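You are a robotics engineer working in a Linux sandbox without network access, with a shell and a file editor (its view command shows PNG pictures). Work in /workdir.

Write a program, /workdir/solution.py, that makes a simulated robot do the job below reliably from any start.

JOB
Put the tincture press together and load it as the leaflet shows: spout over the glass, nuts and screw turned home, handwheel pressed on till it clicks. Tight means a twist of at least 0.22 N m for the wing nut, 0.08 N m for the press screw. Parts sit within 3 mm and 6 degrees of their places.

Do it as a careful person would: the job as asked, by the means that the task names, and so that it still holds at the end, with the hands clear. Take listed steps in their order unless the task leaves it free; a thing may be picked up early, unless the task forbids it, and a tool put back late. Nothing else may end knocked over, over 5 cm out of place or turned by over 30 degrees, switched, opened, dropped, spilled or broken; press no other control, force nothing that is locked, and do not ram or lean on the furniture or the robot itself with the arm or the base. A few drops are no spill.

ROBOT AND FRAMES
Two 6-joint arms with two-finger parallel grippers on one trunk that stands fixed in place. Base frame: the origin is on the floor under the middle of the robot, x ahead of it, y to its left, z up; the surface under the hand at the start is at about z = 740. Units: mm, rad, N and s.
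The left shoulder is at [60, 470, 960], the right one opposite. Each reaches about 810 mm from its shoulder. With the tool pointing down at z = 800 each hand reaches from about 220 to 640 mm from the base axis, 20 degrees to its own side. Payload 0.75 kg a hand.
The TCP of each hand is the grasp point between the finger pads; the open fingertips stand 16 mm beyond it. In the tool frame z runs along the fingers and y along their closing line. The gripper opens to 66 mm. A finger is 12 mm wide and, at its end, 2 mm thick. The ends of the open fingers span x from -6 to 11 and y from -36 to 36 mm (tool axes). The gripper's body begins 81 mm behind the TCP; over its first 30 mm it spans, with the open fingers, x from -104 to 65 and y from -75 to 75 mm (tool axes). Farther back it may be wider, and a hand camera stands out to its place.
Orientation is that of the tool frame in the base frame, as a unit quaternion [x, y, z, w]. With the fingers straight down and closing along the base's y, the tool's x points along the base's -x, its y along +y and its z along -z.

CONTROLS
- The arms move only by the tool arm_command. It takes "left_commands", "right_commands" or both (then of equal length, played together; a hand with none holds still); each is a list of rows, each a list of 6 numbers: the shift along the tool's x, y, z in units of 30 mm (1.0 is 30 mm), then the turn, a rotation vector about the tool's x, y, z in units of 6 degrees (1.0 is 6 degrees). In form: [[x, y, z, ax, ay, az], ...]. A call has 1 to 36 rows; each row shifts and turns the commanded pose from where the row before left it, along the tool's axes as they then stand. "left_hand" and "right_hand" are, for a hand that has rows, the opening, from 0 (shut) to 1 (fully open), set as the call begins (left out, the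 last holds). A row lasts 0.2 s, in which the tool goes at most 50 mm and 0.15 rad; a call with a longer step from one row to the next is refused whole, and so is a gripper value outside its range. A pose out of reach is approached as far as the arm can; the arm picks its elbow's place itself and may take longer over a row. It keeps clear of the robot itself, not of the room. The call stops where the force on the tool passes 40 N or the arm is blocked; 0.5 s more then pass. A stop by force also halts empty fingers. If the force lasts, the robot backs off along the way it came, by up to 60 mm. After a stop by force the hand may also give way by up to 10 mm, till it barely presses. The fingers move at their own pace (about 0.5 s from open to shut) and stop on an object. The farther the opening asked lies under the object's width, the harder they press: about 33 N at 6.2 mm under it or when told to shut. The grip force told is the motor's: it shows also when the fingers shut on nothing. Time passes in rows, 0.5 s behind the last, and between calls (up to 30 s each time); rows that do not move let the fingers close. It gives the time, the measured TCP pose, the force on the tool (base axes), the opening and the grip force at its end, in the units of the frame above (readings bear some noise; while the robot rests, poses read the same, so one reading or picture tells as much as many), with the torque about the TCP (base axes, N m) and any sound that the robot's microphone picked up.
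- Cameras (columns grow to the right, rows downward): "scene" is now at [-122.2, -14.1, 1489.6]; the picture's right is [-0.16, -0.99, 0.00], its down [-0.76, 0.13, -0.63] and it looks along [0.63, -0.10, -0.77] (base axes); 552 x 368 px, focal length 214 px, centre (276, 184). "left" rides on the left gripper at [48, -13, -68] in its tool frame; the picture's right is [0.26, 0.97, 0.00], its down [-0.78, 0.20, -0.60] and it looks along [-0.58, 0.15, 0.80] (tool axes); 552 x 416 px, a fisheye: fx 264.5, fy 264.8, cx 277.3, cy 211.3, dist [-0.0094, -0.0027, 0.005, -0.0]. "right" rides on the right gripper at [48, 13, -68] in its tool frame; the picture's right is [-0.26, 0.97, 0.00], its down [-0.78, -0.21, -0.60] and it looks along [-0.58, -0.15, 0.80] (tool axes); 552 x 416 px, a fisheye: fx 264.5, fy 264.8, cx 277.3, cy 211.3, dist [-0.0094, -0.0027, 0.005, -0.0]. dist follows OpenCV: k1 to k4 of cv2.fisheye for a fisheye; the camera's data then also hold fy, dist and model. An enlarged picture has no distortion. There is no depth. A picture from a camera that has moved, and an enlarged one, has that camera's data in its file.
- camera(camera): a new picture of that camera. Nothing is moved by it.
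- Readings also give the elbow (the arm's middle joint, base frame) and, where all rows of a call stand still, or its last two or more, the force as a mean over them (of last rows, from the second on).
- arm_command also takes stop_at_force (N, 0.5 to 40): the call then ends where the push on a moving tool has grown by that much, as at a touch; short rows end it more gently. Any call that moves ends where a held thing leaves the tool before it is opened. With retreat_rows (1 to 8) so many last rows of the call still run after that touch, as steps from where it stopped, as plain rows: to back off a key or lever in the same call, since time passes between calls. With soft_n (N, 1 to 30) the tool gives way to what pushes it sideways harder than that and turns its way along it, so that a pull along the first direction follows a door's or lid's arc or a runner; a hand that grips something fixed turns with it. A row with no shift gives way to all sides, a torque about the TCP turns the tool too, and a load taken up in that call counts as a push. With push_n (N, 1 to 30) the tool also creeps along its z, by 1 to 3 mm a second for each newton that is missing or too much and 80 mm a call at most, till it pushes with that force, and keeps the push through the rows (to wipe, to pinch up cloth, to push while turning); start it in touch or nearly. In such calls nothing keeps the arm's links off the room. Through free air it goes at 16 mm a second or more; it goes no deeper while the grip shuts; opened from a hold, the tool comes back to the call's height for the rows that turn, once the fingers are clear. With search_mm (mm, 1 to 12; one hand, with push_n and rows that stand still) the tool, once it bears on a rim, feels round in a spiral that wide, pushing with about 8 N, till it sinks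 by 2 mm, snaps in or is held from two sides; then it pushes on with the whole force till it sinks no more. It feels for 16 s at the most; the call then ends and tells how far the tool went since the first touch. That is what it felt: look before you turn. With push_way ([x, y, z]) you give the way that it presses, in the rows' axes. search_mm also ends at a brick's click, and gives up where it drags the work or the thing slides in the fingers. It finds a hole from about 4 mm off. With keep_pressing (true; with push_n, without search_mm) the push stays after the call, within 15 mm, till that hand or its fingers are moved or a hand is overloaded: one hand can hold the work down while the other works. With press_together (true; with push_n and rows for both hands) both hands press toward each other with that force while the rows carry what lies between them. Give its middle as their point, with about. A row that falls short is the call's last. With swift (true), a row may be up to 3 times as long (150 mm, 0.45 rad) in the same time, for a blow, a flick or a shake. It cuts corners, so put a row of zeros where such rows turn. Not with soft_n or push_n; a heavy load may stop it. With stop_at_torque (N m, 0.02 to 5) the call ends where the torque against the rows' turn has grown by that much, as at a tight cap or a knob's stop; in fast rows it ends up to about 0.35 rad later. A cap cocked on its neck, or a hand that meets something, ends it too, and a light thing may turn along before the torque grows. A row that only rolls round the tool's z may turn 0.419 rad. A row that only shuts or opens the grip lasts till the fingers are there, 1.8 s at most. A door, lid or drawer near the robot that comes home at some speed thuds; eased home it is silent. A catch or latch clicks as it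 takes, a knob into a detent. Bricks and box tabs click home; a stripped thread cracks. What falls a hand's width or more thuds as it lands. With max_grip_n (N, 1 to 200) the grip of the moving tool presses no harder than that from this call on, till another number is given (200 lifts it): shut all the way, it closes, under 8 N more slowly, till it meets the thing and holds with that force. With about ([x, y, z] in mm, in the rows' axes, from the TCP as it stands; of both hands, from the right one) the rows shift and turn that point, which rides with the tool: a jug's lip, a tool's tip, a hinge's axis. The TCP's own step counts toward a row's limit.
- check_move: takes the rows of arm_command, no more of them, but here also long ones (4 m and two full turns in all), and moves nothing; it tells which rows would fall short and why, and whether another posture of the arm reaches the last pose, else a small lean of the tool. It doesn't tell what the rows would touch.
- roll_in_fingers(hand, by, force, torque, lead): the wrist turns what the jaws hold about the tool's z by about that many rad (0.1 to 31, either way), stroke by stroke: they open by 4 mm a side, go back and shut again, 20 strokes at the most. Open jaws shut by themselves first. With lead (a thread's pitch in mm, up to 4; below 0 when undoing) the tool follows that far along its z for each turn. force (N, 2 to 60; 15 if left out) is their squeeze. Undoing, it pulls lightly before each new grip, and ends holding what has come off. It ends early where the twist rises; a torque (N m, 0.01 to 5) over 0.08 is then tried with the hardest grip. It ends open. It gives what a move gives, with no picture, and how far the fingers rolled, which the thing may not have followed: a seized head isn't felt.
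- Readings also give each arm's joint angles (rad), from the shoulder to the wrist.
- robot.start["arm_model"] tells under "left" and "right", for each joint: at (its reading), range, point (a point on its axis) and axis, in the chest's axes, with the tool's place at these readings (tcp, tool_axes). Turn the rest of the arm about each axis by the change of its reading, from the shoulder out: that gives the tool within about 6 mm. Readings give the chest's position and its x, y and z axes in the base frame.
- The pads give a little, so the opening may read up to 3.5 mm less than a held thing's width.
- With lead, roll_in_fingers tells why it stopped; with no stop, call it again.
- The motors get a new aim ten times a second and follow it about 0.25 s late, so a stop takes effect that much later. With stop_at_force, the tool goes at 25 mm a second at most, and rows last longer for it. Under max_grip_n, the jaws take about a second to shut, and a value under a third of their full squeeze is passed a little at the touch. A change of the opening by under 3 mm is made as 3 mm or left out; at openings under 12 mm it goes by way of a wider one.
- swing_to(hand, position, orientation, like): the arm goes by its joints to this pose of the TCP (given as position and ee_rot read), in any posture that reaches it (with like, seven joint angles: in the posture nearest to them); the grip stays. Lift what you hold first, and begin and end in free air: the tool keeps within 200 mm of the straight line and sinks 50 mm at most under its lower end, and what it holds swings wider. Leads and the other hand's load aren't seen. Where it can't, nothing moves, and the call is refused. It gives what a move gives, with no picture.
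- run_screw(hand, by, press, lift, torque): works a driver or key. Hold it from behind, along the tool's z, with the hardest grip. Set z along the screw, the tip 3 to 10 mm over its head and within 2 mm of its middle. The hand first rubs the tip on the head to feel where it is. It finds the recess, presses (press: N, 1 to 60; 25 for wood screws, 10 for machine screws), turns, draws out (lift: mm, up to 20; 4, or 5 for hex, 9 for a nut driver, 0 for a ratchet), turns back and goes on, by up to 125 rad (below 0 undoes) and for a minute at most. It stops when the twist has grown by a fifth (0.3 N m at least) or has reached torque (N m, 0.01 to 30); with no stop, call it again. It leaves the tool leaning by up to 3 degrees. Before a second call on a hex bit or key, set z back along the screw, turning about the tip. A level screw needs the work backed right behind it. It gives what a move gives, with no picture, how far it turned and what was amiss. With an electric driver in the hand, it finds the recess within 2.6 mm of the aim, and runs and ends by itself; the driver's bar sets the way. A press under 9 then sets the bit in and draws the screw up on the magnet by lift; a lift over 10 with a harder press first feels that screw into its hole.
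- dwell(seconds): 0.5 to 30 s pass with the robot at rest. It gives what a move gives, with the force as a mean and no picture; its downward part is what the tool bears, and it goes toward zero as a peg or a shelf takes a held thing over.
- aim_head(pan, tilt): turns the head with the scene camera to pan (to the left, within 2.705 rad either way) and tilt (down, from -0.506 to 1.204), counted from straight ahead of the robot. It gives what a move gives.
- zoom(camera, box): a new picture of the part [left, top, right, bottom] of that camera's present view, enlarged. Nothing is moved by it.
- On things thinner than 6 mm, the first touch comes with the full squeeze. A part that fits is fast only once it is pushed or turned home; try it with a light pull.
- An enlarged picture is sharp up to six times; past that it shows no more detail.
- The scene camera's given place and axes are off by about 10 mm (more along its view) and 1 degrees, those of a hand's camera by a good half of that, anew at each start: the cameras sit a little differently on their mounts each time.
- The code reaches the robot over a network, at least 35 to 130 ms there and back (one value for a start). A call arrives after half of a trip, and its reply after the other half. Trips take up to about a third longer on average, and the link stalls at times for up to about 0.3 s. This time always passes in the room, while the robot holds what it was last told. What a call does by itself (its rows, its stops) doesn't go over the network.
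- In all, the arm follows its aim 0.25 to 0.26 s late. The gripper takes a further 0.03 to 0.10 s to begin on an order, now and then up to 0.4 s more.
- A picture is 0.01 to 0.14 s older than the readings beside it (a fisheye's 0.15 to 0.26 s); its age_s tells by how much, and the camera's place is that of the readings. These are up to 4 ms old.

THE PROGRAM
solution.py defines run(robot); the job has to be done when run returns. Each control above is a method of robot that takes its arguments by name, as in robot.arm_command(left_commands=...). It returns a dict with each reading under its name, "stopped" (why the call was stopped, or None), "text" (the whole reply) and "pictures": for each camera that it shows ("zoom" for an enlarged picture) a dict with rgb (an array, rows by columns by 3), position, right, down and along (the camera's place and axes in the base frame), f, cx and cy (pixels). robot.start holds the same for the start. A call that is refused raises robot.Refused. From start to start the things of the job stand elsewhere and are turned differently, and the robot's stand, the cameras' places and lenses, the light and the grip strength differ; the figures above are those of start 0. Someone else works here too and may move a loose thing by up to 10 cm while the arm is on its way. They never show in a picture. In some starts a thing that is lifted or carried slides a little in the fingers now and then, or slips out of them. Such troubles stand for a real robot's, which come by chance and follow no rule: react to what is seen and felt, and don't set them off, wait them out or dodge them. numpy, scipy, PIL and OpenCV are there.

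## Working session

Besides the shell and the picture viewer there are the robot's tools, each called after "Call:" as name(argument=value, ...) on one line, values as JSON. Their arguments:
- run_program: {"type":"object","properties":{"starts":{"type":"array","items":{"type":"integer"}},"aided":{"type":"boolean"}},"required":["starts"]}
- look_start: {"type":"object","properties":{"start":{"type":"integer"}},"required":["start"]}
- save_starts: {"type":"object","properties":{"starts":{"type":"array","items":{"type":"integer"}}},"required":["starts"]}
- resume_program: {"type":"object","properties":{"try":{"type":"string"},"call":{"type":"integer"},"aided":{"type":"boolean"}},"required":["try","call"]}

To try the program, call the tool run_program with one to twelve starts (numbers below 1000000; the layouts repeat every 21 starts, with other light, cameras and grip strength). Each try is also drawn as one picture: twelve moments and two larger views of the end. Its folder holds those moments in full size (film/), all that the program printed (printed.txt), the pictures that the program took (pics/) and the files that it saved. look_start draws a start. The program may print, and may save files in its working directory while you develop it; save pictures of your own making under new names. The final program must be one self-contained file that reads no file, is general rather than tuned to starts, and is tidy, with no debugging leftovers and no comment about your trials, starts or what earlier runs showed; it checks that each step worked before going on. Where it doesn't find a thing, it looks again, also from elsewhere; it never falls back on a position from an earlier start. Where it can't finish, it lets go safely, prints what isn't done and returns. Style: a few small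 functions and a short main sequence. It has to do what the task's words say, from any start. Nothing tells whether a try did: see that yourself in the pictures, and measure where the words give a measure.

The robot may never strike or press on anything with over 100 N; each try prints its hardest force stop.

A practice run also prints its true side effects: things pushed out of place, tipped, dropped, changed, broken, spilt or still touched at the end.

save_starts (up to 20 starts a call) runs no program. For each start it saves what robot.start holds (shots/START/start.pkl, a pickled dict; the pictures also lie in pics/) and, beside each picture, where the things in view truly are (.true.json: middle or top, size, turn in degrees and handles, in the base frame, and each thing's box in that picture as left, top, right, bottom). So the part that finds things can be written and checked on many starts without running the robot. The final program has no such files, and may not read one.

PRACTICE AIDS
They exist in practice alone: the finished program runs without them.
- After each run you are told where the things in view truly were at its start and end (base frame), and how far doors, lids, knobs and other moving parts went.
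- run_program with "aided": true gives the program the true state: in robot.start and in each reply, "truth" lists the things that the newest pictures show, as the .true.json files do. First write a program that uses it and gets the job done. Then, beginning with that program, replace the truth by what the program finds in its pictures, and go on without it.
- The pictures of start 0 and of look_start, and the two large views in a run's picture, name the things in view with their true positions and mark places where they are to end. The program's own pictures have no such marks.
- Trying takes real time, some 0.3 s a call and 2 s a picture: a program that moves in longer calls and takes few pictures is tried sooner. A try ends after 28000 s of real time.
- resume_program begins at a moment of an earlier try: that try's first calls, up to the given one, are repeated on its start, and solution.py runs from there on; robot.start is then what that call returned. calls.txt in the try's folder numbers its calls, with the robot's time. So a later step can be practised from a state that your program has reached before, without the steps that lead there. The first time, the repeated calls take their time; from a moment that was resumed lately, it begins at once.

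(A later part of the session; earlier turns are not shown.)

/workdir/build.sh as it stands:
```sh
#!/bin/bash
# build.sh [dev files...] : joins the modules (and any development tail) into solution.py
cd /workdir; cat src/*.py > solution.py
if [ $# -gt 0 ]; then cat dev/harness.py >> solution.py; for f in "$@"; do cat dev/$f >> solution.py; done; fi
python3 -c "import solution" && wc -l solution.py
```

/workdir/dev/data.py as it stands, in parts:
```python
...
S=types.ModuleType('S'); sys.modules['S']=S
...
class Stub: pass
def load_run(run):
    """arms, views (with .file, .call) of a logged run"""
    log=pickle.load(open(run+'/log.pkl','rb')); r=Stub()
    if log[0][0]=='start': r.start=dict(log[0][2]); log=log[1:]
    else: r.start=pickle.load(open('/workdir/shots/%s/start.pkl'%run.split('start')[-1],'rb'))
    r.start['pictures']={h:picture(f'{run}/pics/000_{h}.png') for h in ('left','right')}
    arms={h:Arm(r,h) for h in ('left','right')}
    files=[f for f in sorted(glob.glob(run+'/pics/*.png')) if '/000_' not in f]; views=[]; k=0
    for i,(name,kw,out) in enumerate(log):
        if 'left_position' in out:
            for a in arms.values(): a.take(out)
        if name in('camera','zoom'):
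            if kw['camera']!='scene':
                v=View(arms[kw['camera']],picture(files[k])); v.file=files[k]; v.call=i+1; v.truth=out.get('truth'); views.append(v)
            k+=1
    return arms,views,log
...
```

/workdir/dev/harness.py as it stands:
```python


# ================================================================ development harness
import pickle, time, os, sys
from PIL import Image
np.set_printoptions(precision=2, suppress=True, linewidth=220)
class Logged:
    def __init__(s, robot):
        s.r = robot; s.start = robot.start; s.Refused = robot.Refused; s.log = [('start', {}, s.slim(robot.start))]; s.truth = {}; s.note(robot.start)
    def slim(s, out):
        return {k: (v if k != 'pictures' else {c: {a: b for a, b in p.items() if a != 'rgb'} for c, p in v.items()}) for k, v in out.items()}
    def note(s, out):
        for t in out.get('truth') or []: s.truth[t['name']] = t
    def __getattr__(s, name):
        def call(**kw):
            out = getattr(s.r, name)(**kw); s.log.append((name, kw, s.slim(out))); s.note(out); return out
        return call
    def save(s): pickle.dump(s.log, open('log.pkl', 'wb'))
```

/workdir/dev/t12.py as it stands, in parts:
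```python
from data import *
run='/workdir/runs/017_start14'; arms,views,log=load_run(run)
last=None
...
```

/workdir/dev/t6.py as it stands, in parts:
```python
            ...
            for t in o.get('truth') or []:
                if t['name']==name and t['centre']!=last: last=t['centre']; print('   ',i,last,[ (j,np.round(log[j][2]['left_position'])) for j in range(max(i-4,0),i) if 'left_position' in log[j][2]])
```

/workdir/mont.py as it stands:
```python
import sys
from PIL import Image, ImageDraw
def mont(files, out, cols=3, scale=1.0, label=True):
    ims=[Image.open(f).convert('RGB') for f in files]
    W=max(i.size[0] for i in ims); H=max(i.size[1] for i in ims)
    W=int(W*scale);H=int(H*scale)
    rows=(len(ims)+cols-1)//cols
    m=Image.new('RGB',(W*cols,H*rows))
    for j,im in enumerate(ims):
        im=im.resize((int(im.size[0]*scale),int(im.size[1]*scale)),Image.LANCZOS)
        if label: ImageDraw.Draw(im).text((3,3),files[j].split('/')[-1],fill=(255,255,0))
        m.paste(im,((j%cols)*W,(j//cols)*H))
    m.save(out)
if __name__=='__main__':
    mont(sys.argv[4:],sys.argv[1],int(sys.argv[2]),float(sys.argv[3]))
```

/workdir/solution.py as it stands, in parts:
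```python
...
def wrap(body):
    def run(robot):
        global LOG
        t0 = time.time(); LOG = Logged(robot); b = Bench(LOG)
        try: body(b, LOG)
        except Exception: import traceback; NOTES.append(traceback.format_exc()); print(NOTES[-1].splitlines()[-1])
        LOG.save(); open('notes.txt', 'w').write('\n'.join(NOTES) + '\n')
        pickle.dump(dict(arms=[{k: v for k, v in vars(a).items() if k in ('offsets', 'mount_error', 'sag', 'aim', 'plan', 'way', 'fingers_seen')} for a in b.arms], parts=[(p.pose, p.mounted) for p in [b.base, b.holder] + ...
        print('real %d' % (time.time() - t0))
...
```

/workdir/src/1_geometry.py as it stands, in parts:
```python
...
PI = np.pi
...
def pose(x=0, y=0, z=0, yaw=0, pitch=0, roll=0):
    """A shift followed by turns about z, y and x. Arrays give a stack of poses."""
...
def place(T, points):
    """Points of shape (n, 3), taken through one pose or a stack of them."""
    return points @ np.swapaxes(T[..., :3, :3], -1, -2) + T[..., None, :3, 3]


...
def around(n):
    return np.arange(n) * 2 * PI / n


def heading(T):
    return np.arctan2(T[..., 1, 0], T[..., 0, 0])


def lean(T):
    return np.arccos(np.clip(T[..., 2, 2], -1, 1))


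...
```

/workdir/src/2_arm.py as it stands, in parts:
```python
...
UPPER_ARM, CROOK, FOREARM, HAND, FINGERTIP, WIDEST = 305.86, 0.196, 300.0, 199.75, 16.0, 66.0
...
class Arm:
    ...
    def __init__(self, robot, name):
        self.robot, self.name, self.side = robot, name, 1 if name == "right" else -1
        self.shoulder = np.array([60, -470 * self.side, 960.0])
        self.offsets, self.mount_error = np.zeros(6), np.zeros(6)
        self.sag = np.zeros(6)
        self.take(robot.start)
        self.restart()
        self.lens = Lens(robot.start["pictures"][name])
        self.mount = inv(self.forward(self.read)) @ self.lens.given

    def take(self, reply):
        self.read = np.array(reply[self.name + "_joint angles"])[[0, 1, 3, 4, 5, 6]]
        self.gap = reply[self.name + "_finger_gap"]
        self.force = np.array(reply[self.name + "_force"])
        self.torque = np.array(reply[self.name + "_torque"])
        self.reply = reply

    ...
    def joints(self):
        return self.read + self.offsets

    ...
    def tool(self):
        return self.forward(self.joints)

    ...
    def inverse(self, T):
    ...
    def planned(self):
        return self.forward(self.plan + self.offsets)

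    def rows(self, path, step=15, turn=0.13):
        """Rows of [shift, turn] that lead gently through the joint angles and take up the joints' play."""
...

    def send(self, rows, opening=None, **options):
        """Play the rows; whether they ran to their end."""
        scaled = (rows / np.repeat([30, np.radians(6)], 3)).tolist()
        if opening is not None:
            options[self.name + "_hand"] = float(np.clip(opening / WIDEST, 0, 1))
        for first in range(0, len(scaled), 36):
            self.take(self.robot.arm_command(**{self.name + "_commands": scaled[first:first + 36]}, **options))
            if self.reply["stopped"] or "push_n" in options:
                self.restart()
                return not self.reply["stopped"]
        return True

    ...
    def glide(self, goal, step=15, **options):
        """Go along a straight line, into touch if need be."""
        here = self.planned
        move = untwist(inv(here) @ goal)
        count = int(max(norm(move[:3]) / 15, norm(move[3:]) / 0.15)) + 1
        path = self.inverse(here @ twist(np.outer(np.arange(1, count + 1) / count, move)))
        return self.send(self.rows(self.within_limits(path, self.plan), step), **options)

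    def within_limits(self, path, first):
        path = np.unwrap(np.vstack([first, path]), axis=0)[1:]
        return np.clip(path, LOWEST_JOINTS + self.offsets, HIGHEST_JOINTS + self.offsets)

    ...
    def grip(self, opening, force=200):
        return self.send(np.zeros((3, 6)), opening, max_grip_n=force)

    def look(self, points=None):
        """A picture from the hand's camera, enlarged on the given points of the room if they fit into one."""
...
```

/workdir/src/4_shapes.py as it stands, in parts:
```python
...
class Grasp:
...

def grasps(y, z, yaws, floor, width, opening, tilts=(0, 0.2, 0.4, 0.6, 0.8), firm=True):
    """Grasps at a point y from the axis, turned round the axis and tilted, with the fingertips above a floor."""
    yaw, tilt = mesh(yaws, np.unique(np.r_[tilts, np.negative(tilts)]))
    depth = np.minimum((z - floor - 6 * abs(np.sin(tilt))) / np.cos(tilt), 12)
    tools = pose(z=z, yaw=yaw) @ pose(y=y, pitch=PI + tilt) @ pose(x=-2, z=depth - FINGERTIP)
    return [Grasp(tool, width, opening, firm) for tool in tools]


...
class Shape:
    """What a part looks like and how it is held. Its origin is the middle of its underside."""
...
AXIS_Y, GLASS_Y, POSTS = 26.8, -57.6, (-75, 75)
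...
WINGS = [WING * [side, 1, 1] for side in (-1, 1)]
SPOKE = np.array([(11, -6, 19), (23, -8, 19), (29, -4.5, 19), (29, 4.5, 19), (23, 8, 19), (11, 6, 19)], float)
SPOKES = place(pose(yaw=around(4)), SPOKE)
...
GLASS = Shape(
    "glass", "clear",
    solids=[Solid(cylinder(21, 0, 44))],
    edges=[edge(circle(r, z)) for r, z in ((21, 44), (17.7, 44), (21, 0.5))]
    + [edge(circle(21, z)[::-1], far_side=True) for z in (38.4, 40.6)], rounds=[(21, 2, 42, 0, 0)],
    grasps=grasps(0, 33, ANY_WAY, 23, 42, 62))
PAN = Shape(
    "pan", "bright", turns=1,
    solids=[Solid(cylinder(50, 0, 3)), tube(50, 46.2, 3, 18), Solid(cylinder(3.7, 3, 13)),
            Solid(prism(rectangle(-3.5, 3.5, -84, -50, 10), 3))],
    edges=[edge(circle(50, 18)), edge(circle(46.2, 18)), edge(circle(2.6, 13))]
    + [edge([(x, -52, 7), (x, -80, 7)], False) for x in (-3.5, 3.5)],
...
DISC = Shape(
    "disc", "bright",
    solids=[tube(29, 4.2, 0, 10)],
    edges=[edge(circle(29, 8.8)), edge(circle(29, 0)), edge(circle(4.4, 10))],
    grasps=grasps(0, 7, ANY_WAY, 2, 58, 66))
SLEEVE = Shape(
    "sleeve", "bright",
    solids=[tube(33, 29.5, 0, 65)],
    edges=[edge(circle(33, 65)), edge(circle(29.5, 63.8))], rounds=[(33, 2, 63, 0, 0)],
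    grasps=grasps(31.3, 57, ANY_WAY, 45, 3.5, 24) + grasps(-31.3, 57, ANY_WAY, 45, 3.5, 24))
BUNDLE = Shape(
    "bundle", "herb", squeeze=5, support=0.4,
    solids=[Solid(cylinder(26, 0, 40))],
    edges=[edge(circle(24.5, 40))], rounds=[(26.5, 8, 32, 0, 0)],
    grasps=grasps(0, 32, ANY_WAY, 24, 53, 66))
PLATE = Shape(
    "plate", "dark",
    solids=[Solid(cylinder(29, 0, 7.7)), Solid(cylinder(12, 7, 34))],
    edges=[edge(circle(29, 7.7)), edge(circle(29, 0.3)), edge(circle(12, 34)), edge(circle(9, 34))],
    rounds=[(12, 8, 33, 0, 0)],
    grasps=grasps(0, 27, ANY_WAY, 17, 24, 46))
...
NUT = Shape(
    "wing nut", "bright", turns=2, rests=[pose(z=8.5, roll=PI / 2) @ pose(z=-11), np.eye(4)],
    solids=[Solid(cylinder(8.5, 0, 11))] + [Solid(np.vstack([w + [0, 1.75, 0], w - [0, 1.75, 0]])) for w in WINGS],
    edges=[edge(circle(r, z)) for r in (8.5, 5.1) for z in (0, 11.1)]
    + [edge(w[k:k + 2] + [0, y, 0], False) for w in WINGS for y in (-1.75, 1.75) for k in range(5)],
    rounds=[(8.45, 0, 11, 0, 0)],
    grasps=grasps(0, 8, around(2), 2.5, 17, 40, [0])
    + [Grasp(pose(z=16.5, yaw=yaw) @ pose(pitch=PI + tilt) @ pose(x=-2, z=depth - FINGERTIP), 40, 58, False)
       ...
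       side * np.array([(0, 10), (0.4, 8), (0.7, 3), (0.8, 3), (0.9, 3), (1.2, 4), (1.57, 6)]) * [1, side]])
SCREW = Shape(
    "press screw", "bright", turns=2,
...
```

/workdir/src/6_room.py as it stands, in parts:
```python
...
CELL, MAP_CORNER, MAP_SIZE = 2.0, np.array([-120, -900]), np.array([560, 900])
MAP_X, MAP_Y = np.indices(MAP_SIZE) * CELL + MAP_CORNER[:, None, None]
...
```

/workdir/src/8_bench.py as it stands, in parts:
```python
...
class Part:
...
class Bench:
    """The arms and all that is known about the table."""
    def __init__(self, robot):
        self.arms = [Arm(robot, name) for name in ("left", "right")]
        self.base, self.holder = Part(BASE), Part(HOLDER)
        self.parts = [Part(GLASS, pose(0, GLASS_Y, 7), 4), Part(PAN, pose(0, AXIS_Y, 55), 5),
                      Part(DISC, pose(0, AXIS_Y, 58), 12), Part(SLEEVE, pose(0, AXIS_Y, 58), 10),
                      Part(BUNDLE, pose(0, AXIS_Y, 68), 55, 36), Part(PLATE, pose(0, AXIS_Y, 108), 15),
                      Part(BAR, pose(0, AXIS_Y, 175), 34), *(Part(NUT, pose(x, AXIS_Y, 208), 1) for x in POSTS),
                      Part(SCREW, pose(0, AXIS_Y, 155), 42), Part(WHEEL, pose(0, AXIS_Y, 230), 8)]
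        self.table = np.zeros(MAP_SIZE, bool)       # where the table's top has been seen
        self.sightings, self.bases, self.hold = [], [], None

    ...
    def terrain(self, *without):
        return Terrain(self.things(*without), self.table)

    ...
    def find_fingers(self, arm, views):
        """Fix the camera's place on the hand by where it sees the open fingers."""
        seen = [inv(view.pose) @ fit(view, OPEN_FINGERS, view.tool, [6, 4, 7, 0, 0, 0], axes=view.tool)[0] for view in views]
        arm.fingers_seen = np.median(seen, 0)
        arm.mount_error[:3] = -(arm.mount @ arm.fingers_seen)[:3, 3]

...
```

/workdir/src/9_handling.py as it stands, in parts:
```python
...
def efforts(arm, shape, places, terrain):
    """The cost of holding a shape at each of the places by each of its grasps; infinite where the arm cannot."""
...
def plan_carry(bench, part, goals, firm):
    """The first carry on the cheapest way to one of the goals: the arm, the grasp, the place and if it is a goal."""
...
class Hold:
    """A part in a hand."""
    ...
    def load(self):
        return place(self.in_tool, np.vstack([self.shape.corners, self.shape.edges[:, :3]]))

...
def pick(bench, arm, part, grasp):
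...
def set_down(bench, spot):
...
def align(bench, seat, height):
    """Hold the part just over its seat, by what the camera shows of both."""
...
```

```bash
cd /workdir && cat > dev/note.py <<'E'

NOTES = []; CHECKS = {}; FIRST = [0]; DEG = np.array([1, 1, 1, 57.3, 57.3, 57.3])
def calls(): return FIRST[0] + len(LOG.log) - 1
def note(*a):
    NOTES.append(' '.join(str(np.round(x, 1)) if isinstance(x, np.ndarray) else str(x) for x in (calls(),) + a))
def snapshot(b):
    h = b.hold
    return dict(call=calls(), table=np.packbits(b.table), bases=list(b.bases),
                arms=[{k: np.copy(v) for k, v in vars(a).items() if k in ('offsets', 'mount_error', 'sag', 'aim', 'plan', 'way', 'fingers_seen')} for a in b.arms],
                parts=[(p.pose, p.mounted) for p in [b.base, b.holder] + b.parts],
                hold=h and (b.arms.index(h.arm), b.parts.index(h.part), h.grasp.__dict__, h.in_tool))
def checkpoint(b, name): CHECKS[name] = snapshot(b); note('CHECKPOINT', name)
def wrap(body, resume=None):
    """resume: (run folder, checkpoint name or None)"""
    def run(robot):
        global LOG
        t0 = time.time(); LOG = Logged(robot)
        if resume:
            folder = '/workdir/runs/' + resume[0]
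            st = pickle.load(open(folder + '/state.pkl', 'rb')); st = st['checks'][resume[1]] if resume[1] else st
            FIRST[0] = st.get('call', 276); origin = pickle.load(open('/workdir/shots/%s/start.pkl' % folder.split('start')[-1], 'rb'))
            now = LOG.start; LOG.start = origin; b = Bench(LOG); LOG.start = now
            for a, d in zip(b.arms, st['arms']): a.take(now if 'left_position' in now else origin); vars(a).update(d)
            for p, (T, m) in zip([b.base, b.holder] + b.parts, st['parts']): p.pose, p.mounted = T, m
            b.table = np.unpackbits(st['table']).reshape(MAP_SIZE) > 0 if 'table' in st else (MAP_Y < 730) & (MAP_Y > -520) & (MAP_X < 640) & (MAP_X > 185)
            b.bases = st.get('bases', [])
            if st.get('hold'):
                a, p, g, T = st['hold']; h = b.hold = Hold.__new__(Hold)
                h.arm, h.part, h.grasp, h.shape, h.in_tool = b.arms[a], b.parts[p], Grasp(**g), b.parts[p].shape, T
        else: b = Bench(LOG)
        try: body(b, LOG)
        except Exception: import traceback; NOTES.append(traceback.format_exc()); print(NOTES[-1].splitlines()[-1])
        LOG.save(); open('notes.txt', 'w').write('\n'.join(NOTES) + '\n')
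        pickle.dump(dict(snapshot(b), checks=CHECKS), open('state.pkl', 'wb'))
        print('real %d' % (time.time() - t0))
    return run
E
python3 - <<'E'
import re
f='/workdir/src/8_bench.py'; s=open(f).read()
s=s.replace('''Part(GLASS, pose(0, GLASS_Y, 7), 4), Part(PAN, pose(0, AXIS_Y, 55), 5),
                      Part(DISC, pose(0, AXIS_Y, 58), 12), Part(SLEEVE, pose(0, AXIS_Y, 58), 10),
                      Part(BUNDLE, pose(0, AXIS_Y, 68), 55, 36), Part(PLATE, pose(0, AXIS_Y, 108), 15),''','''Part(GLASS, pose(0, GLASS_Y, 8), 3), Part(PAN, pose(0, AXIS_Y, 56), 4),
                      Part(DISC, pose(0, AXIS_Y, 60), 10), Part(SLEEVE, pose(0, AXIS_Y, 60), 10),
                      Part(BUNDLE, pose(0, AXIS_Y, 70), 55, 36), Part(PLATE, pose(0, AXIS_Y, 110), 15),''')
open(f,'w').write(s)
f='/workdir/src/2_arm.py'; s=open(f).read()
s=s.replace('2.98','2.95'); open(f,'w').write(s)
E
cat > dev/x5.py <<'E'
def body(b, robot):
    part = b.parts[7]
    for attempt in range(4):
        seats = part.seat @ pose(yaw=around(24))
        arm, grasp, spot, final = plan_carry(b, part, b.base.pose @ seats, True)
        note(spot[:3, :3].ravel())
        checkpoint(b, 'pick%d' % attempt)
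        pick(b, arm, part, grasp)
        if final: break
        set_down(b, spot)
    checkpoint(b, 'held')
    align(b, inv(b.base.pose) @ spot, 5)
    checkpoint(b, 'over')
run = wrap(body, ('017_start14', None))
E
./build.sh note.py aid.py x5.py
```

```text
1104 solution.py
```

Call:
resume_program(try="017_start14", call=276, aided=true)

```text
start 14: the program ran to its end; ended at 564 s after 0 calls; force stops 0; side effects: none; picture: runs/018_start14/film.png
truly, at the start (base frame, mm): tincture press base middle [447.0, 294.0, 844.0], turned -3.0 degrees; dram glass middle [274.0, 582.0, 762.0], turned 78.0 degrees; spouted drip pan middle [410.0, 493.0, 749.0], turned -85.0 degrees; grooved drain disc middle [290.0, 491.0, 745.0], turned 83.0 degrees; perforated sleeve middle [406.0, 671.0, 772.0], turned 128.0 degrees; muslin herb bundle middle [532.0, 534.0, 760.0], turned 94.0 degrees; black press plate middle [318.0, 24.0, 757.0], turned -85.0 degrees; green crossbar middle [543.0, 149.0, 751.0], turned 12.0 degrees; wing nut middle [479.0, -48.0, 748.0], turned 93.0 degrees; wing nut middle [431.0, -104.0, 748.0], turned 100.0 degrees; press screw middle [526.0, 35.0, 803.0], turned -89.0 degrees; red handwheel middle [266.0, 129.0, 750.0], turned 139.0 degrees; press screw holder middle [526.0, 35.0, 760.0], turned -89.0 degrees
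truly, at the end (base frame, mm): tincture press base middle [447.0, 294.0, 844.0], turned -3.0 degrees; dram glass middle [443.0, 236.0, 770.0], turned -19.0 degrees; spouted drip pan middle [445.0, 303.0, 805.0], turned -13.0 degrees; grooved drain disc middle [449.0, 320.0, 805.0], turned 120.0 degrees; perforated sleeve middle [450.0, 321.0, 832.0], turned -79.0 degrees; muslin herb bundle middle [448.0, 321.0, 830.0], turned -80.0 degrees; black press plate middle [450.0, 322.0, 867.0], turned -78.0 degrees; green crossbar middle [449.0, 320.0, 926.0], turned -3.0 degrees; wing nut middle [479.0, -48.0, 748.0], turned 93.0 degrees; wing nut middle [431.0, -104.0, 748.0], turned 100.0 degrees; press screw middle [526.0, 35.0, 803.0], turned -89.0 degrees; red handwheel middle [266.0, 129.0, 750.0], turned 139.0 degrees
<run_path>.Setback: no hand can take the wing nut there
real 0
```

```bash
cd /workdir && cat >> dev/data.py <<'E'
def load_bench(run, check=None):
    st=pickle.load(open('/workdir/runs/%s/state.pkl'%run,'rb')); st=st['checks'][check] if check else st
    r=Stub(); r.start=pickle.load(open('/workdir/shots/%s/start.pkl'%run.split('start')[-1],'rb')); b=Bench(r)
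    for a,d in zip(b.arms,st['arms']): vars(a).update(d); a.read=a.plan
    for p,(T,m) in zip([b.base,b.holder]+b.parts,st['parts']): p.pose,p.mounted=T,m
    b.table=np.unpackbits(st['table']).reshape(MAP_SIZE)>0 if 'table' in st else (MAP_Y<730)&(MAP_Y>-520)&(MAP_X<640)&(MAP_X>185)
    return b
S.note=lambda *a: print(*a)
E
cat > dev/t13.py <<'E'
from data import *
b=load_bench('017_start14'); part=b.parts[7]; terrain=b.terrain(part)
print(part.pose)
for a in b.arms: print(efforts(a,NUT,part.pose[None],terrain))
goals=b.base.pose@part.seat@pose(yaw=around(24))
for a in b.arms: print(efforts(a,NUT,goals,terrain).min(0))
for g in NUT.grasps: print(np.round(PI-lean(part.pose@g.tool),2),end=' ')
E
cd dev && python3 t13.py
```

```text
[[ -0.05  -0.     1.   468.02]
 [  1.    -0.     0.05 -48.58]
 [  0.     1.     0.   748.5 ]
 [  0.     0.     0.     1.  ]]
[[inf inf inf inf inf inf inf inf inf inf inf inf inf inf inf inf inf inf inf inf inf inf inf inf inf inf inf inf inf inf]]
[[inf inf inf inf inf inf inf inf inf inf inf inf inf inf inf inf inf inf inf inf inf inf inf inf inf inf inf inf inf inf]]
[ 0.01  0.01  0.01  4.79  8.39  9.59 10.79   inf   inf  0.01  4.79  8.39  9.59 10.79   inf   inf  0.01  4.79  8.39  9.59 10.79   inf   inf  0.01  4.79  8.39  9.59 10.79   inf   inf]
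[inf inf inf inf inf inf inf inf inf inf inf inf inf inf inf inf inf inf inf inf inf inf inf inf inf inf inf inf inf inf]
1.57 1.57 1.57 1.97 2.27 2.37 2.47 2.77 3.14 1.57 1.17 0.87 0.77 0.67 0.37 0.0 1.57 1.17 0.87 0.77 0.67 0.37 0.0 1.57 1.97 2.27 2.37 2.47 2.77 3.14 
```

```bash
cd /workdir && python3 - <<'E'
f='/workdir/src/4_shapes.py'; s=open(f).read()
s=s.replace('''tilts=(0, 0.2, 0.4, 0.6, 0.8), firm=True):''','''tilts=(0, 0.2, 0.4, 0.6, 0.8), firm=True, frame=np.eye(4)):''')
s=s.replace('''    tools = pose(z=z, yaw=yaw) @''','''    tools = frame @ pose(z=z, yaw=yaw) @''')
a=s.index('    grasps=grasps(0, 8, around(2), 2.5, 17, 40, [0])'); b=s.index('SCREW = Shape(')
s=s[:a]+'''    grasps=grasps(0, 8, around(2), 3, 17, 40, [0])
    + grasps(0, 8.5, around(2) + PI / 2, 2, 40, 58, (0, 0.3, 0.55, 0.7, 0.85), False, inv(LYING) @ pose(y=-5.5))
    + grasps(0, 8.5, around(2), 2, 13, 36, (0.3, 0.55, 0.8), False, inv(LYING) @ pose(y=5.5)))
'''+s[b:]
s=s.replace('rests=[pose(z=8.5, roll=PI / 2) @ pose(z=-11), np.eye(4)]','rests=[LYING, np.eye(4)]')
s=s.replace('SPOKE = np','LYING = pose(z=8.5, roll=PI / 2) @ pose(z=-11)\nSPOKE = np',1)
open(f,'w').write(s)
E
cat > dev/t13.py <<'E'
from data import *
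b=load_bench('017_start14')
for part in b.parts[7:9]:
  goals=b.base.pose@part.seat@pose(yaw=around(24))
  for k in range(5):
    t=time.time(); arm,g,spot,final=plan_carry(b,part,goals,True); print(g.width,spot[2,2], time.time()-t)
    part.pose=spot
    if final: break
E
cd dev && python3 t13.py
```

```text
plan wing nut right [433.76 -17.   748.5 ] cost 5+4+69 tilt 0.30
13 2.220446049250313e-16 1.1601879596710205
plan wing nut right [388.  46. 740.] cost 9+10+25 tilt 0.70
40 1.0 1.0314297676086426
plan wing nut left goal cost 0+0+0 tilt 0.00
17 0.9999993983732232 0.09901547431945801
plan wing nut right [416.89 -92.26 748.5 ] cost 0+0+69 tilt 0.00
40 2.220446049250313e-16 0.8092789649963379
plan wing nut right [352.  24. 740.] cost 8+10+25 tilt 0.70
40 1.0 0.8466012477874756
plan wing nut left goal cost 0+0+0 tilt 0.00
17 0.9999993983732232 0.08865904808044434
```

```bash
cd /workdir && ./build.sh note.py aid.py x5.py
```

```text
1104 solution.py
```

Call:
resume_program(try="017_start14", call=276, aided=true)

```text
start 14: the program ran to its end; ended at 737 s after 78 calls; force stops 0; side effects: press nut0 is still touched; picture: runs/019_start14/film.png
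truly, at the start (base frame, mm): tincture press base middle [447.0, 294.0, 844.0], turned -3.0 degrees; dram glass middle [274.0, 582.0, 762.0], turned 78.0 degrees; spouted drip pan middle [410.0, 493.0, 749.0], turned -85.0 degrees; grooved drain disc middle [290.0, 491.0, 745.0], turned 83.0 degrees; perforated sleeve middle [406.0, 671.0, 772.0], turned 128.0 degrees; muslin herb bundle middle [532.0, 534.0, 760.0], turned 94.0 degrees; black press plate middle [318.0, 24.0, 757.0], turned -85.0 degrees; green crossbar middle [543.0, 149.0, 751.0], turned 12.0 degrees; wing nut middle [479.0, -48.0, 748.0], turned 93.0 degrees; wing nut middle [431.0, -104.0, 748.0], turned 100.0 degrees; press screw middle [526.0, 35.0, 803.0], turned -89.0 degrees; red handwheel middle [266.0, 129.0, 750.0], turned 139.0 degrees; press screw holder middle [526.0, 35.0, 760.0], turned -89.0 degrees
truly, at the end (base frame, mm): tincture press base middle [447.0, 294.0, 844.0], turned -3.0 degrees; dram glass middle [443.0, 236.0, 770.0], turned -19.0 degrees; spouted drip pan middle [445.0, 303.0, 805.0], turned -13.0 degrees; perforated sleeve middle [450.0, 321.0, 832.0], turned -79.0 degrees; black press plate middle [450.0, 322.0, 867.0], turned -78.0 degrees; green crossbar middle [449.0, 320.0, 926.0], turned -3.0 degrees; wing nut middle [375.0, 324.0, 964.0], turned -79.0 degrees; wing nut middle [431.0, -104.0, 748.0], turned 100.0 degrees; press screw middle [526.0, 35.0, 803.0], turned -89.0 degrees; red handwheel middle [266.0, 129.0, 750.0], turned 139.0 degrees; press screw holder middle [526.0, 35.0, 760.0], turned -89.0 degrees
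real 110
```

```bash
cd /workdir && cat runs/019*/notes.txt | cut -c1-170; ls runs/019*/pics | grep png | tr '\n' ' ' | tail -c 600
```

```text
276 plan wing nut right [433.8 -17.  748.5] cost 5+4+69 tilt 0.30
276 [ 1. -0.  0.  0.  0. -1.  0.  1.  0.]
276 CHECKPOINT pick0
279 locate wing nut 0.83 [-5.   3.1  3.1]
284 locate wing nut 0.83 [-0.1 -0.2  0.1]
285 at [-1.4 -0.5  0.3  0.  -0.3 -0.1]
288 hand wing nut 0.89 gap 10.8 [ 0.9  0.3 -0.4  0.1  2.3 -0.3]
291 hand wing nut 0.89 gap 10.8 [ 0.9  0.5 -0.7  0.5  2.5 -0.4]
293 down [2.9 4.1 2.6]
297 locate wing nut 0.69 [ 3.   3.8 -1.1]
297 plan wing nut right [338.  26. 740.] cost 8+10+25 tilt 0.70
297 [-0.8  0.6  0.  -0.6 -0.8  0.   0.   0.   1. ]
297 CHECKPOINT pick1
301 locate wing nut 0.62 [-0.5  0.2 -1.3]
305 locate wing nut 0.62 [-0.1 -0.   0.2]
306 at [-0.1 -1.7 -1.   0.2  0.2  0. ]
309 hand wing nut 0.61 gap 38.4 [ 1.3  0.3  0.5 -0.7 -0.6  1.1]
311 hand wing nut 0.61 gap 38.4 [ 1.6  0.4  0.  -0.4 -0.8  0.7]
315 down [0.5 1.1 0.7]
319 locate wing nut 0.71 [ 1.1 -1.   0.3]
319 plan wing nut left goal cost 0+0+0 tilt 0.00
319 [ 0.2  1.   0.  -1.   0.2 -0.  -0.  -0.   1. ]
319 CHECKPOINT pick2
323 locate wing nut 0.69 [-0.3  0.7  0.1]
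327 locate wing nut 0.62 [ 0.1 -0.  -0.1]
328 at [ 0.1 -1.3  0.6  0.1 -0.1  0.3]
331 hand wing nut 0.61 gap 15.8 [ 0.6 -0.1 -1.6  0.3  0.6 -0.3]
331 CHECKPOINT held
333 hand wing nut 0.60 gap 15.8 [ 0.6 -0.1 -1.6  0.3  0.7 -0.4]
334 press 0.80 [ 0.6  0.5  0.4  0.  -0.2 -0.3]
334 off [-0.4 -1.4 14.7 -0.1  0.3  0.2]
339 hand wing nut 0.61 gap 15.8 [ 0.7 -0.2 -1.8  0.2  1.  -0.3]
340 press 0.80 [-0.1 -0.2  0.2 -0.   0.3  0. ]
340 off [-0.8 -1.2 -1.2  0.3  0.2 -0.3]
343 hand wing nut 0.58 gap 15.8 [ 0.6 -0.1 -1.6  0.2  0.7 -0.4]
344 press 0.77 [-0.2  0.3  0.5  0.2 -0.2  0. ]
344 off [-0.4  1.3 -0.1 -0.1 -0.2  0. ]
349 hand wing nut 0.57 gap 15.8 [ 0.7 -0.2 -1.8  0.2  0.8 -0.3]
350 press 0.80 [ 0.2 -0.3 -0.3 -0.1  0.2 -0.1]
350 off [-1.6 -1.   0.5  0.3  0.2 -0. ]
354 CHECKPOINT over
321_zoom.png 326_zoom.png 331_zoom.png 334_zoom.png 340_zoom.png 345_zoom.png 349_zoom.png 353_zoom.png 355_zoom.png 364_zoom.png 368_zoom.png 372_zoom.png 377_zoom.png 379_zoom.png 380_left.png 385_zoom.png 386_left.png 389_zoom.png 390_left.png 395_zoom.png 396_left.png 
```

```bash
cd /workdir/runs/019_start14/pics && python3 ../../../mont.py ../../../pics/a.png 4 0.6 326_zoom.png 331_zoom.png 345_zoom.png 353_zoom.png 368_zoom.png 372_zoom.png 377_zoom.png 395_zoom.png && python3 -c "
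from PIL import Image; print(Image.open('/workdir/pics/a.png').size)"
```

```text
(1324, 662)
```

View /workdir/pics/a.png

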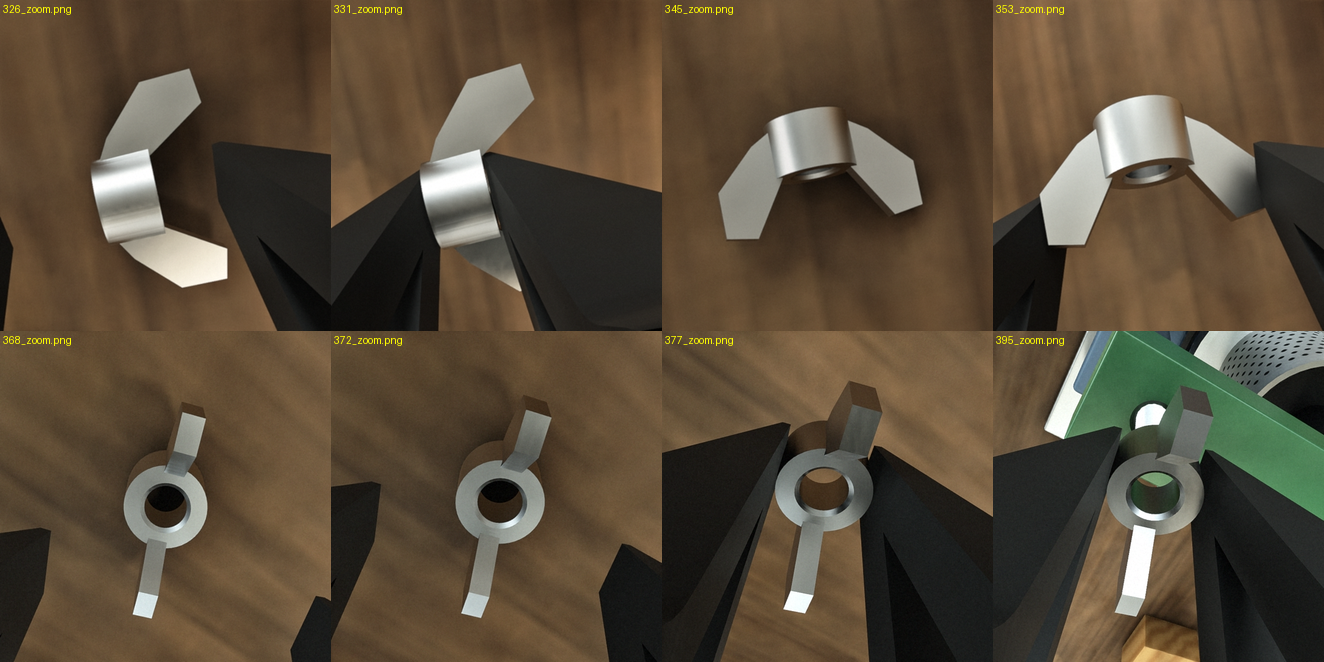

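```bash
cd /workdir && python3 - <<'E'
f='/workdir/src/2_arm.py'; s=open(f).read()
s=s.replace('''    def send(self, rows''','''    def roll(self, angle, pace=0.4):
        """Rows that turn the last joint alone; clockwise, looking along the fingers, is positive."""
        count = int(abs(angle) / pace) + 1
        self.plan, self.aim = (q + [0, 0, 0, 0, 0, self.side * angle] for q in (self.plan, self.aim))
        return np.vstack([np.tile([0, 0, 0, 0, 0, angle / count], (count, 1)), np.zeros(6)])

    def send(self, rows''')
open(f,'w').write(s)
E
cat > dev/x6.py <<'E'
def tell(arm, goal, tag):
    t = arm.reply['text']; snd = [l for l in t.splitlines() if 'sound' in l.lower() or 'heard' in l.lower()]
    note(tag, (arm.tool - goal)[:3, 3], 'roll %.3f aim %.3f' % (arm.side * arm.read[5], arm.side * arm.aim[5]), arm.force, 'tq %.2f' % arm.torque[2], 'gap', arm.gap, 't', arm.reply['time'], arm.reply['stopped'] or '', *snd)
def body(b, robot):
    hold = b.hold; arm, part = hold.arm, hold.part
    seat = inv(b.base.pose) @ hold.pose; seat = pose(-75, AXIS_Y, 209, heading(seat) + arm.side * arm.joints[5] + 2.7)
    arm.glide(pose(z=15) @ arm.planned)
    goal = align(b, seat, 5); tell(arm, goal, 'aligned')
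    checkpoint(b, 'aligned')
    arm.glide(pose(z=-2.5) @ goal, 3); tell(arm, goal, 'down')
    arm.glide(pose(z=-4) @ goal, 3); tell(arm, goal, 'down')
    axis = b.base.pose @ seat
    for k in range(6):
        path = arm.inverse(axis @ pose(z=-4 - 0.2 * 0.9 * (k + np.linspace(0.2, 1, 5)), yaw=-0.9 * (k + np.linspace(0.2, 1, 5))) @ inv(hold.in_tool))
        arm.send(arm.rows(arm.within_limits(path, arm.plan))); tell(arm, goal, 'turn')
    checkpoint(b, 'started')
    here = arm.planned
    for z in (3, 6, 9, 0):
        arm.glide(pose(z=z) @ here, 3); tell(arm, goal, 'pull %d' % z)
    arm.look(place(hold.pose, NUT.corners))
run = wrap(body, ('019_start14', 'over'))
E
./build.sh note.py aid.py x6.py
```

```text
1117 solution.py
```

Call:
resume_program(try="019_start14", call=354, aided=true)

```text
start 14: the program ran to its end; ended at 785 s after 23 calls; force stops 0; side effects: press nut0 is still touched; picture: runs/020_start14/film.png
truly, at the start (base frame, mm): tincture press base middle [447.0, 294.0, 844.0], turned -3.0 degrees; dram glass middle [274.0, 582.0, 762.0], turned 78.0 degrees; spouted drip pan middle [410.0, 493.0, 749.0], turned -85.0 degrees; grooved drain disc middle [290.0, 491.0, 745.0], turned 83.0 degrees; perforated sleeve middle [406.0, 671.0, 772.0], turned 128.0 degrees; muslin herb bundle middle [532.0, 534.0, 760.0], turned 94.0 degrees; black press plate middle [318.0, 24.0, 757.0], turned -85.0 degrees; green crossbar middle [543.0, 149.0, 751.0], turned 12.0 degrees; wing nut middle [479.0, -48.0, 748.0], turned 93.0 degrees; wing nut middle [431.0, -104.0, 748.0], turned 100.0 degrees; press screw middle [526.0, 35.0, 803.0], turned -89.0 degrees; red handwheel middle [266.0, 129.0, 750.0], turned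 139.0 degrees; press screw holder middle [526.0, 35.0, 760.0], turned -89.0 degrees
truly, at the end (base frame, mm): tincture press base middle [447.0, 294.0, 844.0], turned -3.0 degrees; dram glass middle [443.0, 236.0, 770.0], turned -19.0 degrees; spouted drip pan middle [445.0, 303.0, 805.0], turned -13.0 degrees; grooved drain disc middle [449.0, 320.0, 805.0], turned 120.0 degrees; perforated sleeve middle [450.0, 321.0, 832.0], turned -79.0 degrees; muslin herb bundle middle [448.0, 321.0, 830.0], turned -80.0 degrees; black press plate middle [450.0, 322.0, 867.0], turned -78.0 degrees; green crossbar middle [449.0, 320.0, 926.0], turned -3.0 degrees; wing nut middle [373.0, 324.0, 955.0], turned 179.0 degrees; wing nut middle [431.0, -104.0, 748.0], turned 100.0 degrees; press screw middle [526.0, 35.0, 803.0], turned -89.0 degrees; red handwheel middle [266.0, 129.0, 750.0], turned 139.0 degrees; press screw holder middle [526.0, 35.0, 760.0], turned -89.0 degrees
real 47
```

```bash
cd /workdir && cat runs/020*/notes.txt | cut -c1-170
```

```text
357 hand wing nut 0.62 gap 15.8 [ 0.9 -0.3 -2.2  0.2  1.3 -0.2]
358 press 0.98 [ 0.9 -1.   0.9 -0.1 -0.2 -0. ]
358 off [-0.9  0.5 16.   0.   0.4  0.2]
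363 hand wing nut 0.63 gap 15.8 [ 0.9 -0.3 -2.4  0.   1.7 -0.3]
364 press 0.98 [-0.1 -0.2 -0.7  0.   0.  -0. ]
364 off [ 0.2  0.2  0.1  0.4  0.1 -0.2]
364 aligned [-0.2  0.1  5.1] roll -2.691 aim -2.699 [0.2 0.7 1.4] tq -0.04 gap 15.8 t 756.8 
364 CHECKPOINT aligned
365 down [-0.1 -0.  -3. ] roll -2.693 aim -2.703 [1.3 0.6 2.4] tq -0.02 gap 15.8 t 759.2 
366 down [ 0.  -0.1 -3.6] roll -2.693 aim -2.703 [1.2 0.2 1.5] tq -0.02 gap 15.8 t 760.6 
367 turn [ 1.6  0.3 -5.8] roll -1.803 aim -1.805 [ 5.3 -2.5  0. ] tq 0.08 gap 15.8 t 763.4 
368 turn [ 2.  -1.3 -6.9] roll -0.911 aim -0.901 [ 2.6 -1.8 -1.3] tq 0.08 gap 15.8 t 766.2 
369 turn [ 2.9 -2.4 -6.3] roll 0.014 aim 0.014 [ 5.  -2.7  1.2] tq 0.03 gap 15.8 t 769.0 
370 turn [ 1.1 -3.  -3.7] roll 0.932 aim 0.928 [-4.7  3.2 -2.5] tq 0.05 gap 15.8 t 771.8 
371 turn [-0.1 -2.1 -3.9] roll 1.831 aim 1.831 [-4.9  1.8 -2. ] tq 0.08 gap 15.8 t 774.5 
372 turn [-0.3 -1.8 -3.3] roll 2.714 aim 2.720 [-1.8  2.5 -0.7] tq 0.06 gap 15.8 t 777.3 
372 CHECKPOINT started
373 pull 3 [-0.6 -1.5 -1.8] roll 2.717 aim 2.720 [ 0.7  0.1 -4.2] tq -0.02 gap 15.8 t 779.1 
374 pull 6 [-1.2 -2.1  1.7] roll 2.717 aim 2.720 [ 1.1  0.  -2.7] tq 0.04 gap 15.8 t 780.7 
375 pull 9 [-1.7 -1.9  4.5] roll 2.721 aim 2.720 [-1.1  1.3 -4.6] tq 0.07 gap 15.8 t 782.3 
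376 pull 0 [-0.4 -2.  -4.3] roll 2.724 aim 2.720 [ 2.  -0.5  2.6] tq -0.03 gap 15.8 t 784.9 
```

```bash
cd /workdir && cat > dev/tell.py <<'E'
def tell(arm, goal, tag):
    t = arm.reply['text']; snd = [l for l in t.splitlines() if any(w in l.lower() for w in ('sound', 'heard', 'click', 'crack', 'microphone'))]
    note(tag, (arm.tool - goal)[:3, 3], 'roll %.3f aim %.3f' % (arm.side * arm.read[5], arm.side * arm.aim[5]), arm.force, 'tq %.2f' % arm.torque[2], 'gap', arm.gap, 't', arm.reply['time'], arm.reply['stopped'] or '', *snd)
E
cat > dev/x6.py <<'E'
def body(b, robot):
    hold = b.hold; arm, part = hold.arm, hold.part
    seat = inv(b.base.pose) @ hold.pose; seat = pose(-75, AXIS_Y, 209, heading(seat))
    axis = b.base.pose @ seat; goal = axis @ inv(hold.in_tool)
    for z in range(-4, -24, -2):
        arm.glide(pose(z=z) @ goal, 3); tell(arm, goal, 'down %d' % z)
        if arm.tool[2, 3] - arm.planned[2, 3] > 2.5: break
    checkpoint(b, 'down')
    for k in range(6):
        path = arm.inverse(axis @ pose(z=z - 0.2 * 0.9 * (k + np.linspace(0.2, 1, 5)), yaw=-0.9 * (k + np.linspace(0.2, 1, 5))) @ inv(hold.in_tool))
        arm.send(arm.rows(arm.within_limits(path, arm.plan))); tell(arm, goal, 'turn')
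    checkpoint(b, 'started')
    here = arm.planned
    for z in (3, 6, 9, 2):
        arm.glide(pose(z=z) @ here, 3); tell(arm, goal, 'pull %d' % z)
    checkpoint(b, 'pulled')
    arm.look(place(hold.pose, NUT.corners))
run = wrap(body, ('020_start14', 'aligned'))
E
./build.sh note.py aid.py tell.py x6.py
```

```text
1117 solution.py
```

Call:
resume_program(try="020_start14", call=364, aided=true)

```text
start 14: the program ran to its end; ended at 789 s after 16 calls; force stops 0; side effects: press nut0 is still touched; picture: runs/021_start14/film.png
truly, at the start (base frame, mm): tincture press base middle [447.0, 294.0, 844.0], turned -3.0 degrees; dram glass middle [274.0, 582.0, 762.0], turned 78.0 degrees; spouted drip pan middle [410.0, 493.0, 749.0], turned -85.0 degrees; grooved drain disc middle [290.0, 491.0, 745.0], turned 83.0 degrees; perforated sleeve middle [406.0, 671.0, 772.0], turned 128.0 degrees; muslin herb bundle middle [532.0, 534.0, 760.0], turned 94.0 degrees; black press plate middle [318.0, 24.0, 757.0], turned -85.0 degrees; green crossbar middle [543.0, 149.0, 751.0], turned 12.0 degrees; wing nut middle [479.0, -48.0, 748.0], turned 93.0 degrees; wing nut middle [431.0, -104.0, 748.0], turned 100.0 degrees; press screw middle [526.0, 35.0, 803.0], turned -89.0 degrees; red handwheel middle [266.0, 129.0, 750.0], turned 139.0 degrees; press screw holder middle [526.0, 35.0, 760.0], turned -89.0 degrees
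truly, at the end (base frame, mm): tincture press base middle [447.0, 294.0, 844.0], turned -3.0 degrees; dram glass middle [443.0, 236.0, 770.0], turned -19.0 degrees; spouted drip pan middle [445.0, 303.0, 805.0], turned -13.0 degrees; grooved drain disc middle [449.0, 320.0, 805.0], turned 120.0 degrees; perforated sleeve middle [450.0, 321.0, 832.0], turned -79.0 degrees; muslin herb bundle middle [448.0, 321.0, 830.0], turned -80.0 degrees; black press plate middle [450.0, 322.0, 867.0], turned -78.0 degrees; green crossbar middle [449.0, 320.0, 926.0], turned -3.0 degrees; wing nut middle [373.0, 324.0, 948.0], turned -180.0 degrees; wing nut middle [431.0, -104.0, 748.0], turned 100.0 degrees; press screw middle [526.0, 35.0, 803.0], turned -89.0 degrees; red handwheel middle [266.0, 129.0, 750.0], turned 139.0 degrees; press screw holder middle [526.0, 35.0, 760.0], turned -89.0 degrees
real 44
```

```bash
cd /workdir && cat runs/021*/notes.txt | cut -c1-170
```

```text
365 down -4 [ 0.2 -0.2 -3.7] roll -2.693 aim -2.701 [ 0.7 -0.4  2.8] tq -0.06 gap 15.8 t 759.2 
366 down -6 [ 0.1 -0.2 -5.2] roll -2.693 aim -2.701 [ 1.8 -0.2  2.1] tq -0.02 gap 15.8 t 760.6 
367 down -8 [-0.2 -0.  -8.4] roll -2.693 aim -2.701 [ 2.7 -1.2  2. ] tq 0.01 gap 15.8 t 762.0 
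368 down -10 [ 0.3 -0.3 -9.3] roll -2.693 aim -2.702 [ 3.3 -1.4  3.8] tq -0.02 gap 15.8 t 763.3 
369 down -12 [ 0.3 -0.3 -9.3] roll -2.693 aim -2.702 [ 2.7 -0.5  7.3] tq 0.01 gap 15.8 t 764.7 
369 CHECKPOINT down
370 turn [  0.9  -0.2 -10. ] roll -1.806 aim -1.804 [ 1.8 -0.5  1.6] tq 0.09 gap 15.8 t 767.5 
371 turn [ 2.5 -1.4 -9.7] roll -0.899 aim -0.900 [ 1.9 -0.7  6. ] tq 0.08 gap 15.8 t 770.3 
372 turn [  2.9  -1.8 -10.2] roll 0.012 aim 0.016 [-0.5  0.6  4.6] tq 0.06 gap 15.8 t 773.1 
373 turn [  1.4  -2.6 -10.8] roll 0.929 aim 0.931 [-7.2  3.1  1.8] tq 0.06 gap 15.8 t 775.9 
374 turn [  0.2  -2.6 -10.4] roll 1.827 aim 1.834 [-4.9  0.8  0.4] tq 0.12 gap 15.8 t 778.7 
375 turn [ -0.1  -1.3 -10.7] roll 2.721 aim 2.722 [-4.1  2.7 -2.1] tq 0.09 gap 15.8 t 781.5 
375 CHECKPOINT started
376 pull 3 [ -0.5  -1.1 -10.7] roll 2.721 aim 2.722 [  0.2   0.9 -10.5] tq 0.03 gap 15.8 t 783.3 
377 pull 6 [ -0.6  -1.8 -10.1] roll 2.721 aim 2.722 [  0.9   0.5 -16.8] tq 0.02 gap 15.8 t 784.9 
378 pull 9 [-0.9 -1.7 -9.5] roll 2.721 aim 2.722 [  0.4   0.9 -17.5] tq 0.05 gap 15.8 t 786.5 
379 pull 2 [-0.3 -1.7 -9.7] roll 2.721 aim 2.722 [2.7 0.2 8.7] tq 0.02 gap 15.8 t 788.9 
379 CHECKPOINT pulled
```

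```bash
cd /workdir && cat > dev/x6.py <<'E'
def body(b, robot):
    hold = b.hold; arm, part = hold.arm, hold.part
    axis = b.base.pose @ pose(-75, AXIS_Y, 191, heading(inv(b.base.pose) @ hold.pose)); goal = axis @ pose(z=4 + FINGERTIP, pitch=PI)
    z = (hold.pose - axis)[2, 3]; note('z', z)
    tool = lambda z: axis @ pose(z=z + 4 + FINGERTIP, yaw=heading(inv(axis) @ arm.planned) + PI, pitch=PI)
    arm.grip(52); tell(arm, goal, 'open')
    arm.glide(pose(z=4) @ tool(z)); arm.glide(tool(z)); tell(arm, goal, 'centred')
    for k in range(20):
        checkpoint(b, 's%d' % k)
        arm.send(np.vstack([np.zeros(6), arm.roll(-PI), arm.rows(arm.inverse(pose(z=-0.625) @ arm.planned))]), 52); tell(arm, goal, 'back')
        ok = arm.send(np.vstack([np.zeros(6), arm.roll(PI, 0.2)]), 0, stop_at_torque=0.25); tell(arm, goal, 'turn %d' % k)
        if not ok: break
    note(arm.reply['text'].split('head pan')[-1][:400])
    checkpoint(b, 'tight')
    for k in range(12):
        arm.send(np.vstack([arm.roll(0.04), np.zeros((2, 6))])); tell(arm, goal, 'more')
    arm.look(place(axis, NUT.corners))
run = wrap(body, ('021_start14', 'pulled'))
E
./build.sh note.py aid.py tell.py x6.py
```

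```text
1117 solution.py
```

Call:
resume_program(try="021_start14", call=379, aided=true)

```text
start 14: the program ran to its end; ended at 897 s after 38 calls; force stops 0; side effects: press nut0 is still touched; picture: runs/022_start14/film.png
truly, at the start (base frame, mm): tincture press base middle [447.0, 294.0, 844.0], turned -3.0 degrees; dram glass middle [274.0, 582.0, 762.0], turned 78.0 degrees; spouted drip pan middle [410.0, 493.0, 749.0], turned -85.0 degrees; grooved drain disc middle [290.0, 491.0, 745.0], turned 83.0 degrees; perforated sleeve middle [406.0, 671.0, 772.0], turned 128.0 degrees; muslin herb bundle middle [532.0, 534.0, 760.0], turned 94.0 degrees; black press plate middle [318.0, 24.0, 757.0], turned -85.0 degrees; green crossbar middle [543.0, 149.0, 751.0], turned 12.0 degrees; wing nut middle [479.0, -48.0, 748.0], turned 93.0 degrees; wing nut middle [431.0, -104.0, 748.0], turned 100.0 degrees; press screw middle [526.0, 35.0, 803.0], turned -89.0 degrees; red handwheel middle [266.0, 129.0, 750.0], turned 139.0 degrees; press screw holder middle [526.0, 35.0, 760.0], turned -89.0 degrees
truly, at the end (base frame, mm): tincture press base middle [447.0, 294.0, 844.0], turned -3.0 degrees; dram glass middle [443.0, 236.0, 770.0], turned -19.0 degrees; spouted drip pan middle [445.0, 303.0, 805.0], turned -13.0 degrees; grooved drain disc middle [449.0, 320.0, 805.0], turned 120.0 degrees; perforated sleeve middle [450.0, 321.0, 832.0], turned -79.0 degrees; muslin herb bundle middle [448.0, 321.0, 830.0], turned -80.0 degrees; black press plate middle [450.0, 322.0, 867.0], turned -78.0 degrees; green crossbar middle [449.0, 319.0, 926.0], turned -3.0 degrees; wing nut middle [373.0, 324.0, 942.0], turned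 88.0 degrees; wing nut middle [431.0, -104.0, 748.0], turned 100.0 degrees; press screw middle [526.0, 35.0, 803.0], turned -89.0 degrees; red handwheel middle [266.0, 129.0, 750.0], turned 139.0 degrees; press screw holder middle [526.0, 35.0, 760.0], turned -89.0 degrees
real 113
```

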